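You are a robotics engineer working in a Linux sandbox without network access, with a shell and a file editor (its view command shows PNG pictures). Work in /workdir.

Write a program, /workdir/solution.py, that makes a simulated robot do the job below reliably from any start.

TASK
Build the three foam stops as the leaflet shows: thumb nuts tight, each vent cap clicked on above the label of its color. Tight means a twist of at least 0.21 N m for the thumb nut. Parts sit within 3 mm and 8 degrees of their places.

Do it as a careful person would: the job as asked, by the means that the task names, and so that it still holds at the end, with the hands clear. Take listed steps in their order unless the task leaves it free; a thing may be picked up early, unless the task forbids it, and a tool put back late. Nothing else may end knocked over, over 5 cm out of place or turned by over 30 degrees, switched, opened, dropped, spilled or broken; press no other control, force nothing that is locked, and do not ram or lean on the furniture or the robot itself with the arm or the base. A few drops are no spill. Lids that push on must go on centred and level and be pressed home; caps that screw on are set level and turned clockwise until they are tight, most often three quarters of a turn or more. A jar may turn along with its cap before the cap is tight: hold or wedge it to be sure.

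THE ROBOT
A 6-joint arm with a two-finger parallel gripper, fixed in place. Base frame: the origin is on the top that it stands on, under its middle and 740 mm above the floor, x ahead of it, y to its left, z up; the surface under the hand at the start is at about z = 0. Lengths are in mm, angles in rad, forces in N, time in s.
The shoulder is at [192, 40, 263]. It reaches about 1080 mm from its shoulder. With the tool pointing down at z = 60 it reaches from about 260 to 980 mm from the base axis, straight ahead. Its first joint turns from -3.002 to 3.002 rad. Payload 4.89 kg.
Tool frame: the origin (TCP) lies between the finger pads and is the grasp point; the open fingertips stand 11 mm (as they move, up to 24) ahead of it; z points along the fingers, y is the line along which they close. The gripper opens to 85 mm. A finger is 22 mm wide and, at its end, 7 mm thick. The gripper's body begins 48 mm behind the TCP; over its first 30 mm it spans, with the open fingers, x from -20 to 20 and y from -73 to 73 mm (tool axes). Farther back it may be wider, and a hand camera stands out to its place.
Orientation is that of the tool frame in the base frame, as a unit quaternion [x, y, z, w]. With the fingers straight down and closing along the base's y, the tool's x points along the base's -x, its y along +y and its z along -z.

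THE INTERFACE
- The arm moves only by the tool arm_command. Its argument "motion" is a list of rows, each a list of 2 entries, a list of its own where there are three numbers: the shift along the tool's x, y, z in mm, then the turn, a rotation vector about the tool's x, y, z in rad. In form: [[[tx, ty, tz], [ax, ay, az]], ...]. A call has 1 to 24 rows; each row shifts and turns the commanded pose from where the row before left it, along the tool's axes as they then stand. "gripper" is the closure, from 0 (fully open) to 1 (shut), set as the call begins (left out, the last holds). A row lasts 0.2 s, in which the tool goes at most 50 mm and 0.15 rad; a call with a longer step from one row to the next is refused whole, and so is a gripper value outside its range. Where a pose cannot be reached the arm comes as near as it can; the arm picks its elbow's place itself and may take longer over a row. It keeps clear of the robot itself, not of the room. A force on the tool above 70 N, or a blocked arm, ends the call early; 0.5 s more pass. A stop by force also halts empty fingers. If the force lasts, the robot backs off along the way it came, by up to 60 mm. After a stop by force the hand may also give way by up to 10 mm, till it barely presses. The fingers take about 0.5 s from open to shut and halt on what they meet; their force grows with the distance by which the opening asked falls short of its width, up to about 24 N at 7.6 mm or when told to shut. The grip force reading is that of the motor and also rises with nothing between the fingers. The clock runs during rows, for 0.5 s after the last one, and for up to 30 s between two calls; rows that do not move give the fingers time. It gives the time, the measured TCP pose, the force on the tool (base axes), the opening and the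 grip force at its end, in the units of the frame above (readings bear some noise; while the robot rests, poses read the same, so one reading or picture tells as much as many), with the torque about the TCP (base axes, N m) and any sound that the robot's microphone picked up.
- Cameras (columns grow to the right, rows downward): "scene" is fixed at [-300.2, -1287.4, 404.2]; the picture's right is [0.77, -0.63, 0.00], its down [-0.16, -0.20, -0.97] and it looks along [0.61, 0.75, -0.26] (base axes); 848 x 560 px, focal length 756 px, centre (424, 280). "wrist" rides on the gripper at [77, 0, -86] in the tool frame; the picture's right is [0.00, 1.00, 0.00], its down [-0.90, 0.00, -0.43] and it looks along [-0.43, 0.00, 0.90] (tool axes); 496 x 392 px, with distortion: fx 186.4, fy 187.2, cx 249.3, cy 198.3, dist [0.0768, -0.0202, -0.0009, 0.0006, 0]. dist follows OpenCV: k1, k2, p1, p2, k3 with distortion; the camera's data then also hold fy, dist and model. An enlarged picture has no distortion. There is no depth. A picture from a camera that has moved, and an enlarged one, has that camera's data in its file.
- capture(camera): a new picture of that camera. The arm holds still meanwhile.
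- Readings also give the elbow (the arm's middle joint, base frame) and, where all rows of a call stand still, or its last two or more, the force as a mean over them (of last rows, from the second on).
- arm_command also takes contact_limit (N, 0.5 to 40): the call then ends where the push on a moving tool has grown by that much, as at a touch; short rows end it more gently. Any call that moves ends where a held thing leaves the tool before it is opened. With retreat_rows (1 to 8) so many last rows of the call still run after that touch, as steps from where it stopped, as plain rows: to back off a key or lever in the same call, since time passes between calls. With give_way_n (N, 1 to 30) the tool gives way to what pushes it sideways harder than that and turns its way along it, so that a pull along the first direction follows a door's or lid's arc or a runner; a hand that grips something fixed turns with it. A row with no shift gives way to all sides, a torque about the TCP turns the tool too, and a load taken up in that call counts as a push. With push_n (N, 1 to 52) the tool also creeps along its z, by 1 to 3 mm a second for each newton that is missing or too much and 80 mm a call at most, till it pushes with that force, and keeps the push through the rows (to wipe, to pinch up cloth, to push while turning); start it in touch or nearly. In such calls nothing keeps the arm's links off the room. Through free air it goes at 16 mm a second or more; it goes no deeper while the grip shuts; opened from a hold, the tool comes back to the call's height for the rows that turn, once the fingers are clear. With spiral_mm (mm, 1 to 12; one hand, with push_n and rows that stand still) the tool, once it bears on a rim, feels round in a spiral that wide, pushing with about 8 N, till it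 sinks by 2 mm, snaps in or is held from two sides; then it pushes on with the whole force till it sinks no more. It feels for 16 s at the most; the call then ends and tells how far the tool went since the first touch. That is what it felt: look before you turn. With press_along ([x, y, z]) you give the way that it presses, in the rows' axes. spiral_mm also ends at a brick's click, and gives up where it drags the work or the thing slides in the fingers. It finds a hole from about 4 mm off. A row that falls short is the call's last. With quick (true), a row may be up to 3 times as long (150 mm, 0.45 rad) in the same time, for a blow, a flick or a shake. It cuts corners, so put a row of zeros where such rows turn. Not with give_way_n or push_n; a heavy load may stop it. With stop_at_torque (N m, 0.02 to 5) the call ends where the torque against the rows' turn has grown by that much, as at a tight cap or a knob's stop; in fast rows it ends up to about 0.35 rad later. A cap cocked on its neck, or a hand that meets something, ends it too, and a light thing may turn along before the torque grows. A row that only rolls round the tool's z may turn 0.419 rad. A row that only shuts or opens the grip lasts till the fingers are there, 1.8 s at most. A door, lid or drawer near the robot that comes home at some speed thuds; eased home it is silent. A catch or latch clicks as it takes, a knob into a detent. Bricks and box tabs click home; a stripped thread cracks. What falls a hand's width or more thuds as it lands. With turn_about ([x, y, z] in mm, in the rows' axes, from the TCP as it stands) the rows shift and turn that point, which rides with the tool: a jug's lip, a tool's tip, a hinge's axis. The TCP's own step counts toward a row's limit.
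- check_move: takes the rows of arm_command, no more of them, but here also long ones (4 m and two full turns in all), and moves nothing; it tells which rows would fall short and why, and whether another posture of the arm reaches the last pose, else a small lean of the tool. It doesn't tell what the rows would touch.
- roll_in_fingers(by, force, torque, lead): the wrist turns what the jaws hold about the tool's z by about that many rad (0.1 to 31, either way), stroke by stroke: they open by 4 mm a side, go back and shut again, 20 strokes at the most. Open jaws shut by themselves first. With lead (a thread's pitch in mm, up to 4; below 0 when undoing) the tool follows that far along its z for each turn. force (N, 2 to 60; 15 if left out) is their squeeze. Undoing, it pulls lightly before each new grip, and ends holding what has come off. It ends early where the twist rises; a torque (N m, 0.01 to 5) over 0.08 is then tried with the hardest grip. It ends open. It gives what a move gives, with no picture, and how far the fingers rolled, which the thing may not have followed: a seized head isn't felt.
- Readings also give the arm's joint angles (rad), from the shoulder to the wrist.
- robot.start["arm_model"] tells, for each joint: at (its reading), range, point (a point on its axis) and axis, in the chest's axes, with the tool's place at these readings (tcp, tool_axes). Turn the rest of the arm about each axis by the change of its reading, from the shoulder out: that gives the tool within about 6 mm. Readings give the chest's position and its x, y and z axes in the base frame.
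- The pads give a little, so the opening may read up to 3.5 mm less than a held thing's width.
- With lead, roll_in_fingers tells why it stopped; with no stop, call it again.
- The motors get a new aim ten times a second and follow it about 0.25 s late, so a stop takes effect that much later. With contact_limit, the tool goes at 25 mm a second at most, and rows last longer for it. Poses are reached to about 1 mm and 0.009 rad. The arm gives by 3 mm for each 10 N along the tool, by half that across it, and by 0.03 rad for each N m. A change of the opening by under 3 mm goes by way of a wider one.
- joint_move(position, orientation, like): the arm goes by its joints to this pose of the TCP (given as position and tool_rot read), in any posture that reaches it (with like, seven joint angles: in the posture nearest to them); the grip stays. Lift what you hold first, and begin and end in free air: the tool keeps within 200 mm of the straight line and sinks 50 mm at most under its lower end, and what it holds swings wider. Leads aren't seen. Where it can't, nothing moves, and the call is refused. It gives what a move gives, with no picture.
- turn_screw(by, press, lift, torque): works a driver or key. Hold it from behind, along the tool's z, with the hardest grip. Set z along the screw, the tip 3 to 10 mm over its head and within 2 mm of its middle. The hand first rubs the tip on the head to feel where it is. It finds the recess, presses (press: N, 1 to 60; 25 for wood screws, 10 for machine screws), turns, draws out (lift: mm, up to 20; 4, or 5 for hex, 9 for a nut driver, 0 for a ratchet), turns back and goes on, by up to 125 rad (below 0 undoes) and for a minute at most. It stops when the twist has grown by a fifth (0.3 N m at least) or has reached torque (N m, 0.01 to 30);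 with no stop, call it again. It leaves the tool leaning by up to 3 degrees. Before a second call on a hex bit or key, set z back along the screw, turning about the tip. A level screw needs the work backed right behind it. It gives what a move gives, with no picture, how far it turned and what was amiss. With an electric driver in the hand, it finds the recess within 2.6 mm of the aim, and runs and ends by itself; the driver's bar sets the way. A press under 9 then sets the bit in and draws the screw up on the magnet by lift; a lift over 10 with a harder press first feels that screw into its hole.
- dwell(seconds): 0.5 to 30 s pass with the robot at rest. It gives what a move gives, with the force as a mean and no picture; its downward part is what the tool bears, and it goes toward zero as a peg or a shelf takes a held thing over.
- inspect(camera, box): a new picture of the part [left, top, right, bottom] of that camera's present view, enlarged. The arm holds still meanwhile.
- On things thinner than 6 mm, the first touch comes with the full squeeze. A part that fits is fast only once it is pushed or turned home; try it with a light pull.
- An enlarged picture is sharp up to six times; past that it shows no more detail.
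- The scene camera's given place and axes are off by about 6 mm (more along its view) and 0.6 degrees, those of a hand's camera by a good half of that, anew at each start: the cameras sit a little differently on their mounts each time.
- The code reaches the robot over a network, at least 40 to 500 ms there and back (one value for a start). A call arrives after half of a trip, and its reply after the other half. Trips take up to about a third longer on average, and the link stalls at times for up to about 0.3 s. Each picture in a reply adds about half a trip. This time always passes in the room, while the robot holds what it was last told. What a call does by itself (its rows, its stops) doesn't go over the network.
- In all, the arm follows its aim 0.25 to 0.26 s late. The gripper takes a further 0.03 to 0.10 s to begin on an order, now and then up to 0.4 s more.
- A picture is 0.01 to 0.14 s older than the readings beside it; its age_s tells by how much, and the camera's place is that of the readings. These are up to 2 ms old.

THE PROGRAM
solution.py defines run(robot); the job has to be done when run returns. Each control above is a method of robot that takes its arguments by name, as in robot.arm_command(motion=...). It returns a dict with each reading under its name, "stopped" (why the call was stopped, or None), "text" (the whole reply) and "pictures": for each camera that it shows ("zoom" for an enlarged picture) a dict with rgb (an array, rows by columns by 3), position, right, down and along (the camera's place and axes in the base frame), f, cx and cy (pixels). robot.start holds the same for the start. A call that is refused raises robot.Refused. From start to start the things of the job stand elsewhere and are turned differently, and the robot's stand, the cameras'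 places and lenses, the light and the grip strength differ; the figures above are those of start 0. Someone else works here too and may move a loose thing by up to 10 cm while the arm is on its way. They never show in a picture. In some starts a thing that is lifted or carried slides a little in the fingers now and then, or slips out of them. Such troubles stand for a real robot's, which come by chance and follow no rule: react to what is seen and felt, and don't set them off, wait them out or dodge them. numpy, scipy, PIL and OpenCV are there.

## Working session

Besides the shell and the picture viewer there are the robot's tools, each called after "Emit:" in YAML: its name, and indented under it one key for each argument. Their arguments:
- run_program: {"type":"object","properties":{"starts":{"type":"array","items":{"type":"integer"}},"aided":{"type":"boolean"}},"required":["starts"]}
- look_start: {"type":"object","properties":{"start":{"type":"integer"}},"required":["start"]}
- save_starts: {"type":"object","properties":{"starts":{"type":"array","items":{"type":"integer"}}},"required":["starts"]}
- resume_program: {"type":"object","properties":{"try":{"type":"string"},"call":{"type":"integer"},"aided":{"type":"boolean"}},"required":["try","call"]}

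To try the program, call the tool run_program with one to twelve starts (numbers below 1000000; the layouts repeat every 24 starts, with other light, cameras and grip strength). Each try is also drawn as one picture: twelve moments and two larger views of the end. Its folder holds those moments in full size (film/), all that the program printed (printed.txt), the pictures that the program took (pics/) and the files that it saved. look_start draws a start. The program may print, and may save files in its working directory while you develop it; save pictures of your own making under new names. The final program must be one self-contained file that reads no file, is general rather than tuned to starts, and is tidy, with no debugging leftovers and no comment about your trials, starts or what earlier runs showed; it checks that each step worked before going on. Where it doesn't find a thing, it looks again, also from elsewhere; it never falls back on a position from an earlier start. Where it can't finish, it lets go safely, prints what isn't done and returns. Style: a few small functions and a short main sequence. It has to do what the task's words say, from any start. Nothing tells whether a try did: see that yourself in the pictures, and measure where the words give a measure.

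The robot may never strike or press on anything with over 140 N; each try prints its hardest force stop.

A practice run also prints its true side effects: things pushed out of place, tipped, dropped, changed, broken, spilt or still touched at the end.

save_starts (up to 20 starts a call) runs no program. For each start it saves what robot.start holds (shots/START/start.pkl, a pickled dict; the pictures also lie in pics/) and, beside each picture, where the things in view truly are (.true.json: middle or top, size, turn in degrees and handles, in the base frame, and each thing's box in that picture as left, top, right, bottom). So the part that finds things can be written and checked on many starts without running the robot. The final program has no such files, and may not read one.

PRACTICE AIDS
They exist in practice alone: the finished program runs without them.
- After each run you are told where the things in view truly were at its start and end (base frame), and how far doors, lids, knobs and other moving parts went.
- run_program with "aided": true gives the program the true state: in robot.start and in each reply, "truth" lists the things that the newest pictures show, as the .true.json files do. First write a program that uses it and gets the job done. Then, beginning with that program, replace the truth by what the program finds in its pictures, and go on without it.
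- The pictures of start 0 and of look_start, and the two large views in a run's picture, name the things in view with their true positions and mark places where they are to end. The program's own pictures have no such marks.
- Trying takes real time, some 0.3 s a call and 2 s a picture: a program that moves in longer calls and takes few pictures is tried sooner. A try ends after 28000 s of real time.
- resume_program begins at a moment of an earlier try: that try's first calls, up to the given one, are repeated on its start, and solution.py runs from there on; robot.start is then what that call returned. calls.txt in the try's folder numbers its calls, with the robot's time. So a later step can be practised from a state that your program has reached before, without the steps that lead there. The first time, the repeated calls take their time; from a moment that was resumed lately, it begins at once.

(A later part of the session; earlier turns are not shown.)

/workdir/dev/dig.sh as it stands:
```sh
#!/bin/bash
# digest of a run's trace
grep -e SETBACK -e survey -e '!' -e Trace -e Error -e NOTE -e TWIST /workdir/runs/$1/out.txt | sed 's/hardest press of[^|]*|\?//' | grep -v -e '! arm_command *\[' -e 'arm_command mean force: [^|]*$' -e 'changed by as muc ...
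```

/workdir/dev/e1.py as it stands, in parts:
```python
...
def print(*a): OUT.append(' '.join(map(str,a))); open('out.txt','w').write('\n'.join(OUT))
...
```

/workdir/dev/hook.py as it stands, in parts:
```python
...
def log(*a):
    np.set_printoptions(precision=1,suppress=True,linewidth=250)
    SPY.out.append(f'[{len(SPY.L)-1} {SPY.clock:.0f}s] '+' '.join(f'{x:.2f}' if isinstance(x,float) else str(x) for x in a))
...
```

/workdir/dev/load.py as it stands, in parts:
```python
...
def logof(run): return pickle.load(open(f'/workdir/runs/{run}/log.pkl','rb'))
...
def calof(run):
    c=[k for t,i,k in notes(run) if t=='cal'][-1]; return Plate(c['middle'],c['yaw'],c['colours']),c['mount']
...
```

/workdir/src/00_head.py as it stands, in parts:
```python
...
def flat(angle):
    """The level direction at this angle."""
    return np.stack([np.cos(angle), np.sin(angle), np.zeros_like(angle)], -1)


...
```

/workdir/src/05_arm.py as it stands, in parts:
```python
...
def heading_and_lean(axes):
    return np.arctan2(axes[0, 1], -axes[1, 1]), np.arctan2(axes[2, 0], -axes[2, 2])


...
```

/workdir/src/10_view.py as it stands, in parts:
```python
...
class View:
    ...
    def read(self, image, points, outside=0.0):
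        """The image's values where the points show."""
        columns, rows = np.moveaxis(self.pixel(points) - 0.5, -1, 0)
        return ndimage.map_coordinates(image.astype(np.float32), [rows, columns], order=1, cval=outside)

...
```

Emit:
run_program:
  starts: [24,25,27,28,29,31,32,34]
  aided: true

```text
start 24: the program ran to its end; ended at 1440 s after 694 calls; force stops 6, the hardest at 98 N; side effects: none; picture: runs/018_start24/film.png
truly, at the start (base frame, mm): chamber seal middle [321.0, -804.0, 18.0], turned -92.0 degrees; float middle [352.0, -558.0, 18.0], turned -157.0 degrees; sight tube middle [71.0, -526.0, 40.0], turned 137.0 degrees; chamber head middle [37.0, -684.0, 11.0], turned -155.0 degrees; chamber seal middle [319.0, -874.0, 18.0], turned -92.0 degrees; float middle [340.0, -421.0, 18.0], turned -112.0 degrees; sight tube middle [152.0, -265.0, 40.0], turned -145.0 degrees; chamber head middle [181.0, -818.0, 11.0], turned 111.0 degrees; chamber seal middle [317.0, -944.0, 18.0], turned -92.0 degrees; float middle [253.0, -91.0, 18.0], turned 5.0 degrees; sight tube middle [458.0, -177.0, 40.0], turned -85.0 degrees; chamber head middle [276.0, -694.0, 11.0], turned -177.0 degrees; thumb nut middle [351.0, -713.0, 7.0], turned -94.0 degrees; orange vent cap middle [230.0, -293.0, 10.0], turned 150.0 degrees; thumb nut middle [125.0, -611.0, 7.0], turned -95.0 degrees; green vent cap middle [437.0, -476.0, 10.0], turned 66.0 degrees
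truly, at the end (base frame, mm): chamber seal middle [205.0, -403.0, 40.0], turned -159.0 degrees; float middle [206.0, -402.0, 68.0], turned -104.0 degrees; sight tube middle [204.0, -402.0, 83.0], turned 152.0 degrees; chamber head middle [205.0, -599.0, 126.0], turned -139.0 degrees; chamber seal middle [206.0, -500.0, 40.0], turned -159.0 degrees; float middle [205.0, -599.0, 68.0], turned -127.0 degrees; sight tube middle [205.0, -599.0, 83.0], turned -138.0 degrees; chamber head middle [205.0, -403.0, 126.0], turned 111.0 degrees; chamber seal middle [204.0, -598.0, 41.0], turned 43.0 degrees; float middle [205.0, -500.0, 68.0], turned 96.0 degrees; sight tube middle [205.0, -500.0, 83.0], turned 123.0 degrees; chamber head middle [205.0, -500.0, 126.0], turned 175.0 degrees; thumb nut middle [220.0, -441.0, 11.0], turned -88.0 degrees; orange vent cap middle [230.0, -293.0, 10.0], turned 150.0 degrees; thumb nut middle [205.0, -500.0, 143.0], turned -35.0 degrees; green vent cap middle [437.0, -476.0, 10.0], turned 66.0 degrees
float, foam stop 2: injected drop
sight tube, foam stop 2: injected drop
thumb nut, foam stop 1: injected drop
thumb nut, foam stop 3: stopped in row 17: the force on the tool passed its limit at 70 N (the readings are from after the stop)
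thumb nut, foam stop 3: stopped in row 7: the force on the tool passed its limit at 98 N (the readings are from after the stop)
thumb nut, foam stop 3: stopped in row 7: the force on the tool passed its limit at 70 N (the readings are from after the stop)
thumb nut, foam stop 3: stopped in row 3: the force on the tool passed its limit at 83 N (the readings are from after the stop)
thumb nut, foam stop 3: stopped in row 5: the force on the tool passed its limit at 70 N (the readings are from after the stop)
thumb nut, foam stop 3: stopped in row 5: the force on the tool passed its limit at 70 N (the readings are from after the stop)
Stopped: a thumb nut could not be put on. Not done: thumb nut on foam stop 3, orange vent cap on foam stop 1, green vent cap on foam stop 2, red vent cap on foam stop 3.

start 25: the program ran to its end; ended at 1452 s after 742 calls; force stops 0; side effects: none; picture: runs/018_start25/film.png
truly, at the start (base frame, mm): chamber seal middle [342.0, -750.0, 18.0], turned -77.0 degrees; float middle [375.0, -391.0, 18.0], turned 92.0 degrees; sight tube middle [114.0, -260.0, 40.0], turned 179.0 degrees; chamber head middle [414.0, -498.0, 11.0], turned 136.0 degrees; chamber seal middle [357.0, -818.0, 18.0], turned -77.0 degrees; float middle [338.0, -470.0, 18.0], turned 85.0 degrees; sight tube middle [261.0, -186.0, 40.0], turned 65.0 degrees; chamber head middle [320.0, -607.0, 11.0], turned 33.0 degrees; chamber seal middle [373.0, -887.0, 18.0], turned -77.0 degrees; float middle [56.0, -447.0, 18.0], turned 166.0 degrees; sight tube middle [460.0, -241.0, 40.0], turned -98.0 degrees; chamber head middle [44.0, -649.0, 11.0], turned 126.0 degrees; thumb nut middle [201.0, -887.0, 7.0], turned 179.0 degrees; orange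 vent cap middle [401.0, -166.0, 10.0], turned 152.0 degrees; thumb nut middle [267.0, -433.0, 7.0], turned -61.0 degrees; green vent cap middle [345.0, -248.0, 10.0], turned 125.0 degrees
truly, at the end (base frame, mm): chamber seal middle [205.0, -402.0, 40.0], turned 20.0 degrees; float middle [205.0, -401.0, 68.0], turned 137.0 degrees; sight tube middle [205.0, -598.0, 83.0], turned 165.0 degrees; chamber head middle [204.0, -500.0, 126.0], turned 76.0 degrees; chamber seal middle [205.0, -598.0, 40.0], turned 43.0 degrees; float middle [206.0, -500.0, 68.0], turned 137.0 degrees; sight tube middle [205.0, -501.0, 83.0], turned 50.0 degrees; chamber head middle [205.0, -403.0, 126.0], turned 18.0 degrees; chamber seal middle [206.0, -500.0, 40.0], turned 110.0 degrees; float middle [205.0, -599.0, 68.0], turned -171.0 degrees; sight tube middle [205.0, -403.0, 83.0], turned -143.0 degrees; chamber head middle [205.0, -599.0, 126.0], turned -53.0 degrees; thumb nut middle [205.0, -402.0, 143.0], turned 140.0 degrees; orange vent cap middle [205.0, -402.0, 166.0], turned 107.0 degrees; thumb nut middle [205.0, -598.0, 143.0], turned -179.0 degrees; green vent cap middle [205.0, -500.0, 166.0], turned 104.0 degrees
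head, foam stop 1: it is not where it was
head, foam stop 3: stopped in row 7: the held thing left the tool
head, foam stop 3: none was found
head, foam stop 3: none was found
The three foam stops are built.

start 27: the program ran to its end; ended at 1061 s after 506 calls; force stops 0; side effects: none; picture: runs/018_start27/film.png
truly, at the start (base frame, mm): chamber seal middle [749.0, -158.0, 18.0], turned -55.0 degrees; float middle [341.0, -136.0, 18.0], turned 37.0 degrees; sight tube middle [320.0, -238.0, 40.0], turned -70.0 degrees; chamber head middle [781.0, -375.0, 11.0], turned 52.0 degrees; chamber seal middle [790.0, -215.0, 18.0], turned -55.0 degrees; float middle [265.0, 169.0, 18.0], turned -158.0 degrees; sight tube middle [456.0, 300.0, 40.0], turned 48.0 degrees; chamber head middle [656.0, -122.0, 11.0], turned -86.0 degrees; chamber seal middle [830.0, -272.0, 18.0], turned -55.0 degrees; float middle [487.0, 123.0, 18.0], turned 16.0 degrees; sight tube middle [532.0, 4.0, 40.0], turned -146.0 degrees; chamber head middle [916.0, -211.0, 11.0], turned -34.0 degrees; thumb nut middle [590.0, -323.0, 7.0], turned -96.0 degrees; orange vent cap middle [423.0, 89.0, 10.0], turned -113.0 degrees; thumb nut middle [727.0, -52.0, 7.0], turned 46.0 degrees; green vent cap middle [514.0, -261.0, 10.0], turned -158.0 degrees
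truly, at the end (base frame, mm): chamber seal middle [429.0, -68.0, 40.0], turned -10.0 degrees; float middle [569.0, -207.0, 68.0], turned 31.0 degrees; sight tube middle [569.0, -207.0, 83.0], turned -41.0 degrees; chamber head middle [499.0, -137.0, 126.0], turned 52.0 degrees; chamber seal middle [499.0, -137.0, 40.0], turned 5.0 degrees; float middle [499.0, -137.0, 68.0], turned -144.0 degrees; sight tube middle [430.0, -68.0, 83.0], turned -4.0 degrees; chamber head middle [568.0, -207.0, 126.0], turned -100.0 degrees; chamber seal middle [568.0, -207.0, 40.0], turned -9.0 degrees; float middle [430.0, -68.0, 68.0], turned 39.0 degrees; sight tube middle [499.0, -137.0, 83.0], turned -168.0 degrees; chamber head middle [430.0, -68.0, 126.0], turned -43.0 degrees; thumb nut middle [429.0, -68.0, 143.0], turned -109.0 degrees; orange vent cap middle [429.0, -68.0, 166.0], turned -137.0 degrees; thumb nut middle [499.0, -138.0, 143.0], turned -62.0 degrees; green vent cap middle [499.0, -138.0, 166.0], turned -60.0 degrees
The three foam stops are built.

start 28: the program ran to its end; ended at 2017 s after 923 calls; force stops 0; side effects: none; picture: runs/018_start28/film.png
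truly, at the start (base frame, mm): chamber seal middle [886.0, -248.0, 18.0], turned -43.0 degrees; float middle [445.0, -398.0, 18.0], turned 138.0 degrees; sight tube middle [397.0, -345.0, 40.0], turned -56.0 degrees; chamber head middle [696.0, -184.0, 11.0], turned -89.0 degrees; chamber seal middle [937.0, -296.0, 18.0], turned -43.0 degrees; float middle [420.0, -39.0, 18.0], turned -67.0 degrees; sight tube middle [323.0, -172.0, 40.0], turned 173.0 degrees; chamber head middle [776.0, -363.0, 11.0], turned -45.0 degrees; chamber seal middle [988.0, -344.0, 18.0], turned -43.0 degrees; float middle [372.0, 62.0, 18.0], turned -60.0 degrees; sight tube middle [541.0, -108.0, 40.0], turned 145.0 degrees; chamber head middle [581.0, -574.0, 11.0], turned -113.0 degrees; thumb nut middle [521.0, -427.0, 7.0], turned 139.0 degrees; orange vent cap middle [385.0, -416.0, 10.0], turned 58.0 degrees; thumb nut middle [657.0, -118.0, 7.0], turned -110.0 degrees; green vent cap middle [615.0, -93.0, 10.0], turned 80.0 degrees
truly, at the end (base frame, mm): chamber seal middle [639.0, -348.0, 41.0], turned 11.0 degrees; float middle [501.0, -210.0, 68.0], turned -139.0 degrees; sight tube middle [639.0, -349.0, 83.0], turned -38.0 degrees; chamber head middle [569.0, -279.0, 138.0], turned -111.0 degrees; chamber seal middle [500.0, -210.0, 40.0], turned -147.0 degrees; float middle [639.0, -348.0, 68.0], turned -81.0 degrees; sight tube middle [500.0, -210.0, 83.0], turned 174.0 degrees; chamber head middle [500.0, -210.0, 126.0], turned -53.0 degrees; chamber seal middle [575.0, -294.0, 52.0], turned -137.0 degrees; float middle [570.0, -279.0, 73.0], turned 58.0 degrees; sight tube middle [568.0, -277.0, 95.0], turned 130.0 degrees; chamber head middle [638.0, -348.0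, 126.0], turned -62.0 degrees; thumb nut middle [500.0, -210.0, 143.0], turned 110.0 degrees; orange vent cap middle [385.0, -416.0, 10.0], turned 58.0 degrees; thumb nut middle [569.0, -279.0, 156.0], turned -165.0 degrees; green vent cap middle [615.0, -93.0, 10.0], turned 80.0 degrees
seal, foam stop 2: injected drop
float, foam stop 2: injected drop
float, foam stop 2: it did not go all the way on
float, foam stop 2: it did not go all the way on
sight tube, foam stop 1: it is not where it was
sight tube, foam stop 2: injected drop
sight tube, foam stop 2: it did not go all the way on
sight tube, foam stop 2: it did not go all the way on
head, foam stop 2: injected drop
head, foam stop 2: it did not go all the way on
head, foam stop 2: it did not go all the way on
head, foam stop 3: stopped in row 12: the held thing left the tool
head, foam stop 3: stopped in row 11: the held thing left the tool
head, foam stop 3: stopped in row 10: the held thing left the tool
thumb nut, foam stop 2: injected drop
thumb nut, foam stop 2: it did not go all the way on
thumb nut, foam stop 2: it did not go all the way on
thumb nut, foam stop 2: the fingers met something beside it
thumb nut, foam stop 2: the fingers met something beside it
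thumb nut, foam stop 2: the fingers met something beside it
Stopped: a thumb nut could not be put on. Not done: thumb nut on foam stop 2, thumb nut on foam stop 3, orange vent cap on foam stop 1, green vent cap on foam stop 2, red vent cap on foam stop 3.

start 29: the program ran to its end; ended at 890 s after 520 calls; force stops 0; side effects: none; picture: runs/018_start29/film.png
truly, at the start (base frame, mm): chamber seal middle [867.0, -275.0, 18.0], turned -49.0 degrees; float middle [326.0, -310.0, 18.0], turned 96.0 degrees; sight tube middle [261.0, -159.0, 40.0], turned -67.0 degrees; chamber head middle [427.0, -292.0, 11.0], turned 113.0 degrees; chamber seal middle [912.0, -328.0, 18.0], turned -49.0 degrees; float middle [394.0, 139.0, 18.0], turned -26.0 degrees; sight tube middle [596.0, -168.0, 40.0], turned -80.0 degrees; chamber head middle [537.0, -525.0, 11.0], turned 63.0 degrees; chamber seal middle [958.0, -381.0, 18.0], turned -49.0 degrees; float middle [359.0, -96.0, 18.0], turned -123.0 degrees; sight tube middle [488.0, -71.0, 40.0], turned -126.0 degrees; chamber head middle [731.0, -285.0, 11.0], turned -162.0 degrees; thumb nut middle [687.0, -145.0, 7.0], turned 104.0 degrees; orange vent cap middle [433.0, -97.0, 10.0], turned -33.0 degrees; thumb nut middle [537.0, -425.0, 7.0], turned -7.0 degrees; green vent cap middle [648.0, -204.0, 10.0], turned 133.0 degrees
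truly, at the end (base frame, mm): chamber seal middle [501.0, -210.0, 40.0], turned 72.0 degrees; float middle [570.0, -280.0, 68.0], turned -174.0 degrees; sight tube middle [639.0, -349.0, 83.0], turned -52.0 degrees; chamber head middle [639.0, -349.0, 126.0], turned 166.0 degrees; chamber seal middle [570.0, -279.0, 40.0], turned -139.0 degrees; float middle [501.0, -210.0, 68.0], turned -3.0 degrees; sight tube middle [500.0, -210.0, 83.0], turned -96.0 degrees; chamber head middle [500.0, -210.0, 126.0], turned 77.0 degrees; chamber seal middle [639.0, -349.0, 40.0], turned 146.0 degrees; float middle [639.0, -349.0, 68.0], turned -122.0 degrees; sight tube middle [569.0, -278.0, 83.0], turned -142.0 degrees; chamber head middle [570.0, -278.0, 126.0], turned -178.0 degrees; thumb nut middle [639.0, -348.0, 143.0], turned 56.0 degrees; orange vent cap middle [500.0, -210.0, 166.0], turned -38.0 degrees; thumb nut middle [569.0, -279.0, 143.0], turned -29.0 degrees; green vent cap middle [569.0, -279.0, 166.0], turned 124.0 degrees
The three foam stops are built.

start 31: the program ran to its end; ended at 1113 s after 639 calls; force stops 0; side effects: none; picture: runs/018_start31/film.png
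truly, at the start (base frame, mm): chamber seal middle [788.0, 454.0, 18.0], turned -13.0 degrees; float middle [592.0, 83.0, 18.0], turned 96.0 degrees; sight tube middle [364.0, 215.0, 40.0], turned -43.0 degrees; chamber head middle [876.0, 55.0, 11.0], turned -113.0 degrees; chamber seal middle [856.0, 438.0, 18.0], turned -13.0 degrees; float middle [382.0, 396.0, 18.0], turned -56.0 degrees; sight tube middle [577.0, 371.0, 40.0], turned 156.0 degrees; chamber head middle [879.0, 158.0, 11.0], turned 164.0 degrees; chamber seal middle [924.0, 422.0, 18.0], turned -13.0 degrees; float middle [696.0, 432.0, 18.0], turned 90.0 degrees; sight tube middle [320.0, 479.0, 40.0], turned -21.0 degrees; chamber head middle [978.0, 256.0, 11.0], turned -152.0 degrees; thumb nut middle [870.0, 262.0, 7.0], turned -105.0 degrees; orange vent cap middle [751.0, 345.0, 10.0], turned -69.0 degrees; thumb nut middle [1079.0, 266.0, 7.0], turned 7.0 degrees; green vent cap middle [620.0, 457.0, 10.0], turned -12.0 degrees
truly, at the end (base frame, mm): chamber seal middle [553.0, 255.0, 40.0], turned 107.0 degrees; float middle [649.0, 255.0, 68.0], turned 172.0 degrees; sight tube middle [552.0, 255.0, 83.0], turned -41.0 degrees; chamber head middle [650.0, 254.0, 126.0], turned -90.0 degrees; chamber seal middle [650.0, 255.0, 40.0], turned -80.0 degrees; float middle [552.0, 256.0, 68.0], turned -27.0 degrees; sight tube middle [650.0, 254.0, 83.0], turned 148.0 degrees; chamber head middle [552.0, 256.0, 126.0], turned 180.0 degrees; chamber seal middle [747.0, 255.0, 40.0], turned -157.0 degrees; float middle [748.0, 255.0, 68.0], turned 98.0 degrees; sight tube middle [748.0, 255.0, 83.0], turned -73.0 degrees; chamber head middle [747.0, 255.0, 126.0], turned -7.0 degrees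; thumb nut middle [650.0, 255.0, 143.0], turned -147.0 degrees; orange vent cap middle [552.0, 255.0, 166.0], turned -86.0 degrees; thumb nut middle [748.0, 255.0, 143.0], turned 106.0 degrees; green vent cap middle [650.0, 255.0, 166.0], turned -26.0 degrees
sight tube, foam stop 3: stopped in row 22: the held thing left the tool
The three foam stops are built.

start 32: the program ran to its end; ended at 903 s after 514 calls; force stops 0; side effects: none; picture: runs/018_start32/film.png
truly, at the start (base frame, mm): chamber seal middle [891.0, -313.0, 18.0], turned -76.0 degrees; float middle [567.0, -108.0, 18.0], turned -142.0 degrees; sight tube middle [478.0, 98.0, 40.0], turned -13.0 degrees; chamber head middle [754.0, -532.0, 11.0], turned -27.0 degrees; chamber seal middle [908.0, -381.0, 18.0], turned -76.0 degrees; float middle [729.0, -284.0, 18.0], turned 5.0 degrees; sight tube middle [458.0, -40.0, 40.0], turned 83.0 degrees; chamber head middle [997.0, -250.0, 11.0], turned 98.0 degrees; chamber seal middle [925.0, -449.0, 18.0], turned -76.0 degrees; float middle [311.0, -164.0, 18.0], turned -2.0 degrees; sight tube middle [230.0, -190.0, 40.0], turned 24.0 degrees; chamber head middle [716.0, -443.0, 11.0], turned -61.0 degrees; thumb nut middle [370.0, -317.0, 7.0], turned -134.0 degrees; orange vent cap middle [549.0, 158.0, 10.0], turned -169.0 degrees; thumb nut middle [560.0, -556.0, 7.0], turned 41.0 degrees; green vent cap middle [484.0, -106.0, 10.0], turned -169.0 degrees
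truly, at the end (base frame, mm): chamber seal middle [500.0, -210.0, 40.0], turned 59.0 degrees; float middle [501.0, -210.0, 68.0], turned -86.0 degrees; sight tube middle [501.0, -210.0, 83.0], turned -50.0 degrees; chamber head middle [501.0, -210.0, 126.0], turned -28.0 degrees; chamber seal middle [570.0, -279.0, 40.0], turned -144.0 degrees; float middle [639.0, -348.0, 68.0], turned -10.0 degrees; sight tube middle [570.0, -279.0, 83.0], turned 60.0 degrees; chamber head middle [639.0, -349.0, 126.0], turned -172.0 degrees; chamber seal middle [639.0, -348.0, 40.0], turned 134.0 degrees; float middle [569.0, -278.0, 68.0], turned 81.0 degrees; sight tube middle [639.0, -348.0, 83.0], turned 54.0 degrees; chamber head middle [570.0, -279.0, 126.0], turned -84.0 degrees; thumb nut middle [569.0, -279.0, 143.0], turned -155.0 degrees; orange vent cap middle [500.0, -210.0, 166.0], turned 147.0 degrees; thumb nut middle [500.0, -210.0, 143.0], turned 23.0 degrees; green vent cap middle [569.0, -279.0, 166.0], turned -169.0 degrees
The three foam stops are built.

start 34: the program ran to its end; ended at 1306 s after 581 calls; force stops 0; side effects: none; picture: runs/018_start34/film.png
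truly, at the start (base frame, mm): chamber seal middle [438.0, -152.0, 18.0], turned -141.0 degrees; float middle [771.0, 232.0, 18.0], turned 177.0 degrees; sight tube middle [791.0, 473.0, 40.0], turned 90.0 degrees; chamber head middle [241.0, -27.0, 11.0], turned 24.0 degrees; chamber seal middle [383.0, -197.0, 18.0], turned -141.0 degrees; float middle [745.0, 352.0, 18.0], turned -116.0 degrees; sight tube middle [659.0, 423.0, 40.0], turned 8.0 degrees; chamber head middle [268.0, 204.0, 11.0], turned 85.0 degrees; chamber seal middle [329.0, -241.0, 18.0], turned -141.0 degrees; float middle [866.0, 276.0, 18.0], turned 38.0 degrees; sight tube middle [680.0, 171.0, 40.0], turned 86.0 degrees; chamber head middle [200.0, -163.0, 11.0], turned -101.0 degrees; thumb nut middle [612.0, 109.0, 7.0], turned 135.0 degrees; orange vent cap middle [707.0, 105.0, 10.0], turned 34.0 degrees; thumb nut middle [351.0, -13.0, 7.0], turned 8.0 degrees; green vent cap middle [591.0, 316.0, 10.0], turned 173.0 degrees
truly, at the end (base frame, mm): chamber seal middle [499.0, 139.0, 40.0], turned -164.0 degrees; float middle [567.0, 207.0, 68.0], turned 177.0 degrees; sight tube middle [568.0, 207.0, 83.0], turned 75.0 degrees; chamber head middle [429.0, 69.0, 126.0], turned 54.0 degrees; chamber seal middle [430.0, 69.0, 40.0], turned -65.0 degrees; float middle [498.0, 139.0, 68.0], turned -130.0 degrees; sight tube middle [499.0, 138.0, 83.0], turned -15.0 degrees; chamber head middle [568.0, 207.0, 126.0], turned 99.0 degrees; chamber seal middle [568.0, 208.0, 40.0], turned -28.0 degrees; float middle [429.0, 69.0, 68.0], turned -83.0 degrees; sight tube middle [429.0, 69.0, 83.0], turned 74.0 degrees; chamber head middle [499.0, 139.0, 126.0], turned -64.0 degrees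; thumb nut middle [498.0, 138.0, 143.0], turned 89.0 degrees; orange vent cap middle [568.0, 207.0, 166.0], turned 40.0 degrees; thumb nut middle [429.0, 69.0, 143.0], turned -8.0 degrees; green vent cap middle [498.0, 138.0, 166.0], turned 146.0 degrees
head, foam stop 1: stopped in row 13: the held thing left the tool
The three foam stops are built.
```

```bash
cd /workdir; dev/dig.sh 018_start24 | sed -n '1,200p' | cut -c1-135 | grep -v -e TWIST | tail -42
```

```text
[73 132s] survey 23 views 18 of 18 []
[147 291s] ! heard: thud [-0.8 -0.1 0.9]
[148 293s] NOTE injected drop float [255.3 -97.4 229.7]
[148 293s] SETBACK fit injected drop
[174 348s] survey 11 views 14 of 14 [('float', [348.0, -317.0, 19.0], [0.0, 0.0, 1.0])]
[182 388s] NOTE posture float 3 [ 347.8 -317.5 18. ] [-0. 0. 10.] 0.74 true-est [0.2 0.5 0. ] tilt 180
[235 484s] ! heard: thud [0.3 0.1 0.6]
[236 485s] NOTE injected drop sight tube [ 457. -177.3 231.1]
[236 485s] SETBACK fit injected drop
[262 541s] survey 11 views 11 of 11 [('sight tube', [467.0, -196.0, 24.0], [-0.7, 0.7, 0.0])]
[270 588s] NOTE posture sight tube 3 [ 467.2 -195.2 23. ] [ 6.3 -7.7 0. ] 0.86 true-est [-0.2 0.2 0. ] tilt 90
[270 588s] NOTE right sight tube [ 467.2 -195.2 23. ] [ 6.3 -7.7 0. ] [ 0. 0. 15.2] upright at 55.62 [129. -34.] down 55.62
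[279 614s] NOTE letting go true-est [ 0.2 -0.2 -0.6] tilt 180
[281 616s] NOTE set down [ 349.4 -276.3 40.8] [ 0. -0. 10.]
[289 635s] NOTE posture sight tube 3 [ 350.8 -277.8 40. ] [-0. -0. 10.] 0.91 true-est [ 0.2 -0.2 0. ] tilt 180
[374 770s] ! heard: thud [ 0.1 -0.3 0.1]
[375 771s] NOTE injected drop thumb nut [ 218.8 -440.7 231.4]
[375 771s] SETBACK fit injected drop
[401 825s] survey 11 views 6 of 6 [('thumb nut', [220.0, -440.0, 11.0], [-0.0, -0.0, -1.0])]
[409 864s] NOTE posture thumb nut 3 [ 220. -441.4 10.6] [-0. -0. 10.] 0.49 true-est [-0. 0.4 0.4] tilt 0
[575 1149s] ! stopped in row 17: the force on the tool passed its limit at 70 N (the readings are from after the stop)
[575 1149s] SETBACK pick stopped in row 17: the force on the tool passed its limit at 70 N (the readings are from after the stop)
[601 1204s] survey 11 views 4 of 4 []
[603 1219s] ! stopped in row 7: the force on the tool passed its limit at 98 N (the readings are from after the stop)
[603 1219s] SETBACK pick stopped in row 7: the force on the tool passed its limit at 98 N (the readings are from after the stop)
[630 1277s] survey 11 views 4 of 4 []
[632 1292s] ! stopped in row 7: the force on the tool passed its limit at 70 N (the readings are from after the stop)
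[632 1292s] SETBACK pick stopped in row 7: the force on the tool passed its limit at 70 N (the readings are from after the stop)
[634 1295s] ! stopped in row 3: the force on the tool passed its limit at 83 N (the readings are from after the stop)
[634 1295s] SETBACK recover stopped in row 3: the force on the tool passed its limit at 83 N (the readings are from after the stop)
[660 1350s] survey 11 views 4 of 4 []
[662 1364s] ! stopped in row 5: the force on the tool passed its limit at 70 N (the readings are from after the stop)
[662 1364s] SETBACK pick stopped in row 5: the force on the tool passed its limit at 70 N (the readings are from after the stop)
[689 1422s] survey 11 views 4 of 4 []
[691 1437s] ! stopped in row 5: the force on the tool passed its limit at 70 N (the readings are from after the stop)
[691 1437s] SETBACK pick stopped in row 5: the force on the tool passed its limit at 70 N (the readings are from after the stop)
```

```bash
cd /workdir && dev/dig.sh 018_start28 | cut -c1-135 | grep -e look_at -e injected -e 'left the' -e posture | grep -v '!' | head -40; echo; dev/dig.sh 018_start29 | grep -e NOTE -e TWIST| cut -c1-135
```

```text
[106 215s] NOTE injected drop on rod seal
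[106 215s] SETBACK fit injected drop
[117 239s] NOTE look_at_rod seal True [1.1 0.4 1.7] 0.39 true-est [ -0.4 -10. 7.4] tilt 25
[165 319s] NOTE injected drop on rod float
[165 319s] SETBACK fit injected drop
[176 342s] NOTE look_at_rod float True [-0.3 -0.9 4.5] 0.81 true-est [-0.4 -1. 4.9] tilt 0
[206 403s] NOTE look_at_rod float True [ 0. -0.5 4.8] 0.81 true-est [-0.4 0. 4.9] tilt 2
[234 462s] NOTE look_at_rod float True [-0.1 -0.3 4.8] 0.81 true-est [-0.4 0. 4.9] tilt 2
[284 596s] NOTE posture sight tube 3 [ 398.7 -159.5 40. ] [ 0. -0. 10.] 0.93 true-est [ 0.3 -0.5 0. ] tilt 0
[308 644s] NOTE look_at_rod sight tube True [-0.5 -0.4 -0.3] 0.57 true-est [-0.1 -0.3 -0.1] tilt 0
[317 668s] NOTE look_at_rod sight tube False [-5.4 1.5 14. ] 0.16 -
[329 688s] NOTE injected drop on rod sight tube
[329 688s] SETBACK fit injected drop
[339 708s] NOTE look_at_rod sight tube True [ 1.6 7.6 10.7] 0.72 true-est [ 1.6 8. 10.9] tilt 12
[371 794s] NOTE look_at_rod sight tube True [ 3.4 6.7 10.6] 0.71 true-est [ 3.6 7. 10.9] tilt 10
[406 881s] NOTE look_at_rod sight tube True [-5.7 5. 10.5] 0.72 true-est [-5.4 5. 10.9] tilt 10
[446 944s] NOTE injected drop on rod head
[446 944s] SETBACK fit injected drop
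[456 964s] NOTE look_at_rod head True [ 0. 0.1 20.3] 0.82 true-est [-0.4 0. 20.9] tilt 5
[486 1045s] NOTE look_at_rod head True [-0. 0.3 18.7] 0.78 true-est [-0.4 0. 19.9] tilt 5
[518 1126s] NOTE look_at_rod head True [-0.3 -0.1 18.6] 0.78 true-est [-0.4 0. 18.9] tilt 5
[528 1143s] SETBACK carry stopped in row 12: the held thing left the tool
[564 1247s] NOTE posture head 3 [ 604.4 -527.6 11. ] [-0. 0. 10.] 0.90 true-est [-0.4 -0.4 0. ] tilt 0
[572 1264s] SETBACK carry stopped in row 11: the held thing left the tool
[609 1374s] NOTE posture head 3 [ 609.7 -525.8 11. ] [ 0. 0. 10.] 0.89 true-est [ 0.3 -0.2 0. ] tilt 0
[619 1393s] SETBACK carry stopped in row 10: the held thing left the tool
[656 1502s] NOTE posture head 3 [ 612.4 -521.1 11. ] [ 0. 0. 10.] 0.91 true-est [-0.4 0.1 0. ] tilt 0
[695 1566s] NOTE look_at_rod thumb nut True [-0. -0.1 -0.3] 0.93 true-est [-0.1 -0.3 0.1] tilt 0
[704 1590s] NOTE look_at_rod thumb nut False [0. 0. 0.] 0.00 -
[781 1707s] NOTE injected drop on rod thumb nut
[781 1707s] SETBACK fit injected drop
[791 1727s] NOTE look_at_rod thumb nut False [0. 0. 0.] 0.00 -
[827 1830s] NOTE posture thumb nut 3 [ 783.1 -192.6 6.2] [ 0. -0. 10.] 0.94 true-est [-0.1 -0.4 0.8] tilt 0
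[858 1887s] NOTE look_at_rod thumb nut True [-0.3 -0.3 12.6] 0.90 true-est [-0.4 0. 13.1] tilt 5
[887 1941s] NOTE look_at_rod thumb nut True [-0.3 -0.2 12.6] 0.92 true-est [-0.4 0. 13.1] tilt 5
[902 1974s] NOTE look_at_rod thumb nut True [-0.1 -0.4 6.5] 0.92 true-est [-0.4 0. 7.1] tilt 3
[917 2008s] NOTE look_at_rod thumb nut True [0.1 0.1 6.7] 0.91 true-est [-0.4 0. 7.1] tilt 3

[326 586s] TWIST 0.40 past nan gf 38.70
[400 708s] TWIST 0.36 past 30.00 gf 38.40
[476 830s] TWIST 0.37 past 26.00 gf 38.90
```

```bash
cd /workdir && cat > dev/slips.py <<'E'
import sys; sys.path.insert(0,'dev')
from load import *
import os
for f in sorted(glob.glob('runs/0*/log.pkl')):
    run=f.split('/')[1]
    if run<(sys.argv[1] if len(sys.argv)>1 else '009') or not os.path.exists(f'runs/{run}/out.txt') or 'left the tool' not in open(f'runs/{run}/out.txt').read(): continue
    L=logof(run)
    try: plate,_=calof(run)
    except Exception: plate=None
    for i,(n,k,r) in enumerate(L):
        if 'left the tool' in (r.get('stopped') or ''):
            j=max(j for j in range(i) if L[j][1].get('gripper')==1.0); g=L[j][2]
            if 'truth' not in g: continue
            T0=[L[q][2]['truth'] for q in range(j,0,-1) if L[q][2].get('truth')][0]
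            a=int(np.argmin([np.linalg.norm(np.array(t['centre'])-g['position']) for t in T0])); name=T0[a]['name']
            T1=[L[q][2]['truth'] for q in range(i+3,min(i+30,len(L))) if L[q][2].get('truth')][-1]
            new=[t for t in T1 if t['name']==name and not any(np.linalg.norm(np.array(t['centre'])-u['centre'])<3 for u in T0 if u is not T0[a])]
            hl=lambda r:np.degrees(heading_and_lean(Rot.from_quat(r['tool_rot']).as_matrix())).round()
            loc=lambda c:np.round([(np.array(c)-plate.middle)@flat(plate.yaw+t) for t in (0,np.pi/2)]) if plate else np.round(c[:2])
            print(run,name[-6:],'op',g['opening'],'gf',round(g['grasp_force']),r['stopped'][11:17],'/',len(k['motion']),'dt %.1f'%(r['clock']-g['clock']),loc(g['position']),hl(g),'->',loc(r['position']),round(r['position'][2]),hl(r),'lands',[(loc(t['centre']),t['centre'][2],t['tilt']) for t in new][:1])
E
python dev/slips.py | sed 's/array//g; s/\. / /g; s/\.\]/]/g; s/  */ /g'; dev/dig.sh 018_start25 | grep -v TWIST | cut -c1-200 | tail -14
```

```text
009_start1 r seal op 50.4 gf 43 row 21 / 24 dt 4.8 [384 214] [-45 29] -> [219 196] 214 [22 29] lands [(([252., 56]), 3.0, 0)]
009_start1 r head op 50.6 gf 42 row 8: / 18 dt 2.3 [ -2 256] [157 -0] -> [-10 225] 225 [149 0] lands [(([-136., 271]), 11.0, 180)]
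010_start2 r head op 50.1 gf 24 row 7: / 11 dt 1.9 [ 99 157] [150 0] -> [ 86 150] 229 [150 -0] lands [(([-97., 46]), 183.0, 1)]
010_start2 r head op 88.3 gf 2 row 3: / 13 dt 19.4 [-96 48] [146 -1] -> [-102 46] 155 [82 -1] lands [(([-98., 47]), 126.0, 0)]
010_start4 r head op 50.5 gf 45 row 5: / 5 dt 2.6 [204 134] [143 0] -> [202 132] 224 [143 -0] lands [(([209., 188]), 11.0, 0)]
011_start1 t tube op 45.9 gf 43 row 8: / 17 dt 2.2 [-312 104] [105 9] -> [-292 108] 278 [104 8] lands [(([-303., 25]), 23.0, 90)]
011_start1 mb nut op 28.8 gf 43 row 6: / 17 dt 2.0 [387 44] [90 0] -> [383 45] 218 [90 -0] lands [(([390., 43]), 7.0, 0)]
011_start4 r head op 51.0 gf 45 row 12 / 12 dt 3.2 [ 22 203] [150 0] -> [ 1 46] 210 [135 -0] lands [(([ -2., 123]), 11.0, 0)]
011_start4 r head op 50.5 gf 44 row 10 / 15 dt 2.5 [ 215 -153] [120 -0] -> [154 -77] 225 [124 -0] lands [(([ 217., -157]), 11.0, 0)]
017_start2 mb nut op 28.4 gf 24 row 16 / 16 dt 3.7 [ 157 -106] [128 -0] -> [-67 38] 219 [141 -0] lands [(([ 39., -11]), 11.0, 0)]
018_start25 r head op 50.6 gf 28 row 7: / 13 dt 1.9 [ 139 -207] [105 9] -> [ 140 -202] 223 [104 8] lands [(([ 138., -292]), 11.0, 180)]
018_start28 r head op 50.4 gf 41 row 12 / 13 dt 2.9 [ 216 -153] [120 -0] -> [132 10] 225 [131 -0] lands [(([ 201., -105]), 11.0, 0)]
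018_start28 r head op 50.7 gf 40 row 11 / 14 dt 2.6 [ 201 -103] [113 0] -> [155 -22] 223 [130 -0] lands [(([203., -99]), 11.0, 0)]
018_start28 r head op 50.7 gf 40 row 10 / 14 dt 2.6 [202 -99] [113 0] -> [162 -33] 226 [128 -0] lands [(([201., -94]), 11.0, 0)]
018_start31 t tube op 46.6 gf 23 row 22 / 22 dt 5.0 [-330 271] [-135 -0] -> [89 56] 273 [-172 0] lands [(([ -7., 147]), 40.0, 0)]
018_start34 r head op 50.0 gf 39 row 13 / 15 dt 3.7 [ 116 -161] [-165 9] -> [-41 -37] 226 [-170 9] lands [(([ 48., -111]), 11.0, 0)]
[312 661s] SETBACK fit none was found
[339 717s] survey 11 views 7 of 7 [('head', [-134.0, -639.0, 11.0], [-0.0, -0.0, -1.0])]
[345 761s] NOTE posture head 2 [-133.5 -638. 11. ] [ 0. -0. -10.] 0.88 true-est [-0.5 0. 0. ] tilt 180
[345 761s] NOTE right head [-133.5 -638. 11. ] [ 0. -0. -10.] [-3. 0. 14.5] upright at -131.30 [82. 49.] down -41.30
[356 789s] NOTE letting go true-est [-0.3 -0.3 -0.9] tilt 90
[358 791s] NOTE set down [ 381.9 -468.2 25. ] [ 2.6 -9.7 0. ]
[366 809s] NOTE posture head 3 [ 378.9 -468.8 25.3] [-2.7 9.6 0. ] 0.29 true-est [-11.9 -4.2 0.7] tilt 90
[366 809s] SETBACK fit none was found
[393 865s] survey 11 views 7 of 7 [('head', [367.0, -474.0, 25.0], [-0.0, -1.0, 0.0])]
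[401 912s] NOTE posture head 3 [ 366.7 -472.9 25.3] [ 2.7 -9.6 -0. ] 0.76 true-est [ 0.3 -0.1 0.7] tilt 90
[401 912s] NOTE right head [ 366.7 -472.9 25.3] [ 2.7 -9.6 -0. ] [ 1. 0. 16.] upright at -41.30 [105. 49.] down -41.30
[409 935s] NOTE letting go true-est [-0.1 0.1 -0.4] tilt 1
[411 938s] NOTE set down [ 381.9 -468.2 10.7] [-0. 0. 10.]
[419 955s] NOTE posture head 3 [ 380.9 -468. 11. ] [ 0. 0. 10.] 0.88 true-est [0.1 0. 0. ] tilt 0
```

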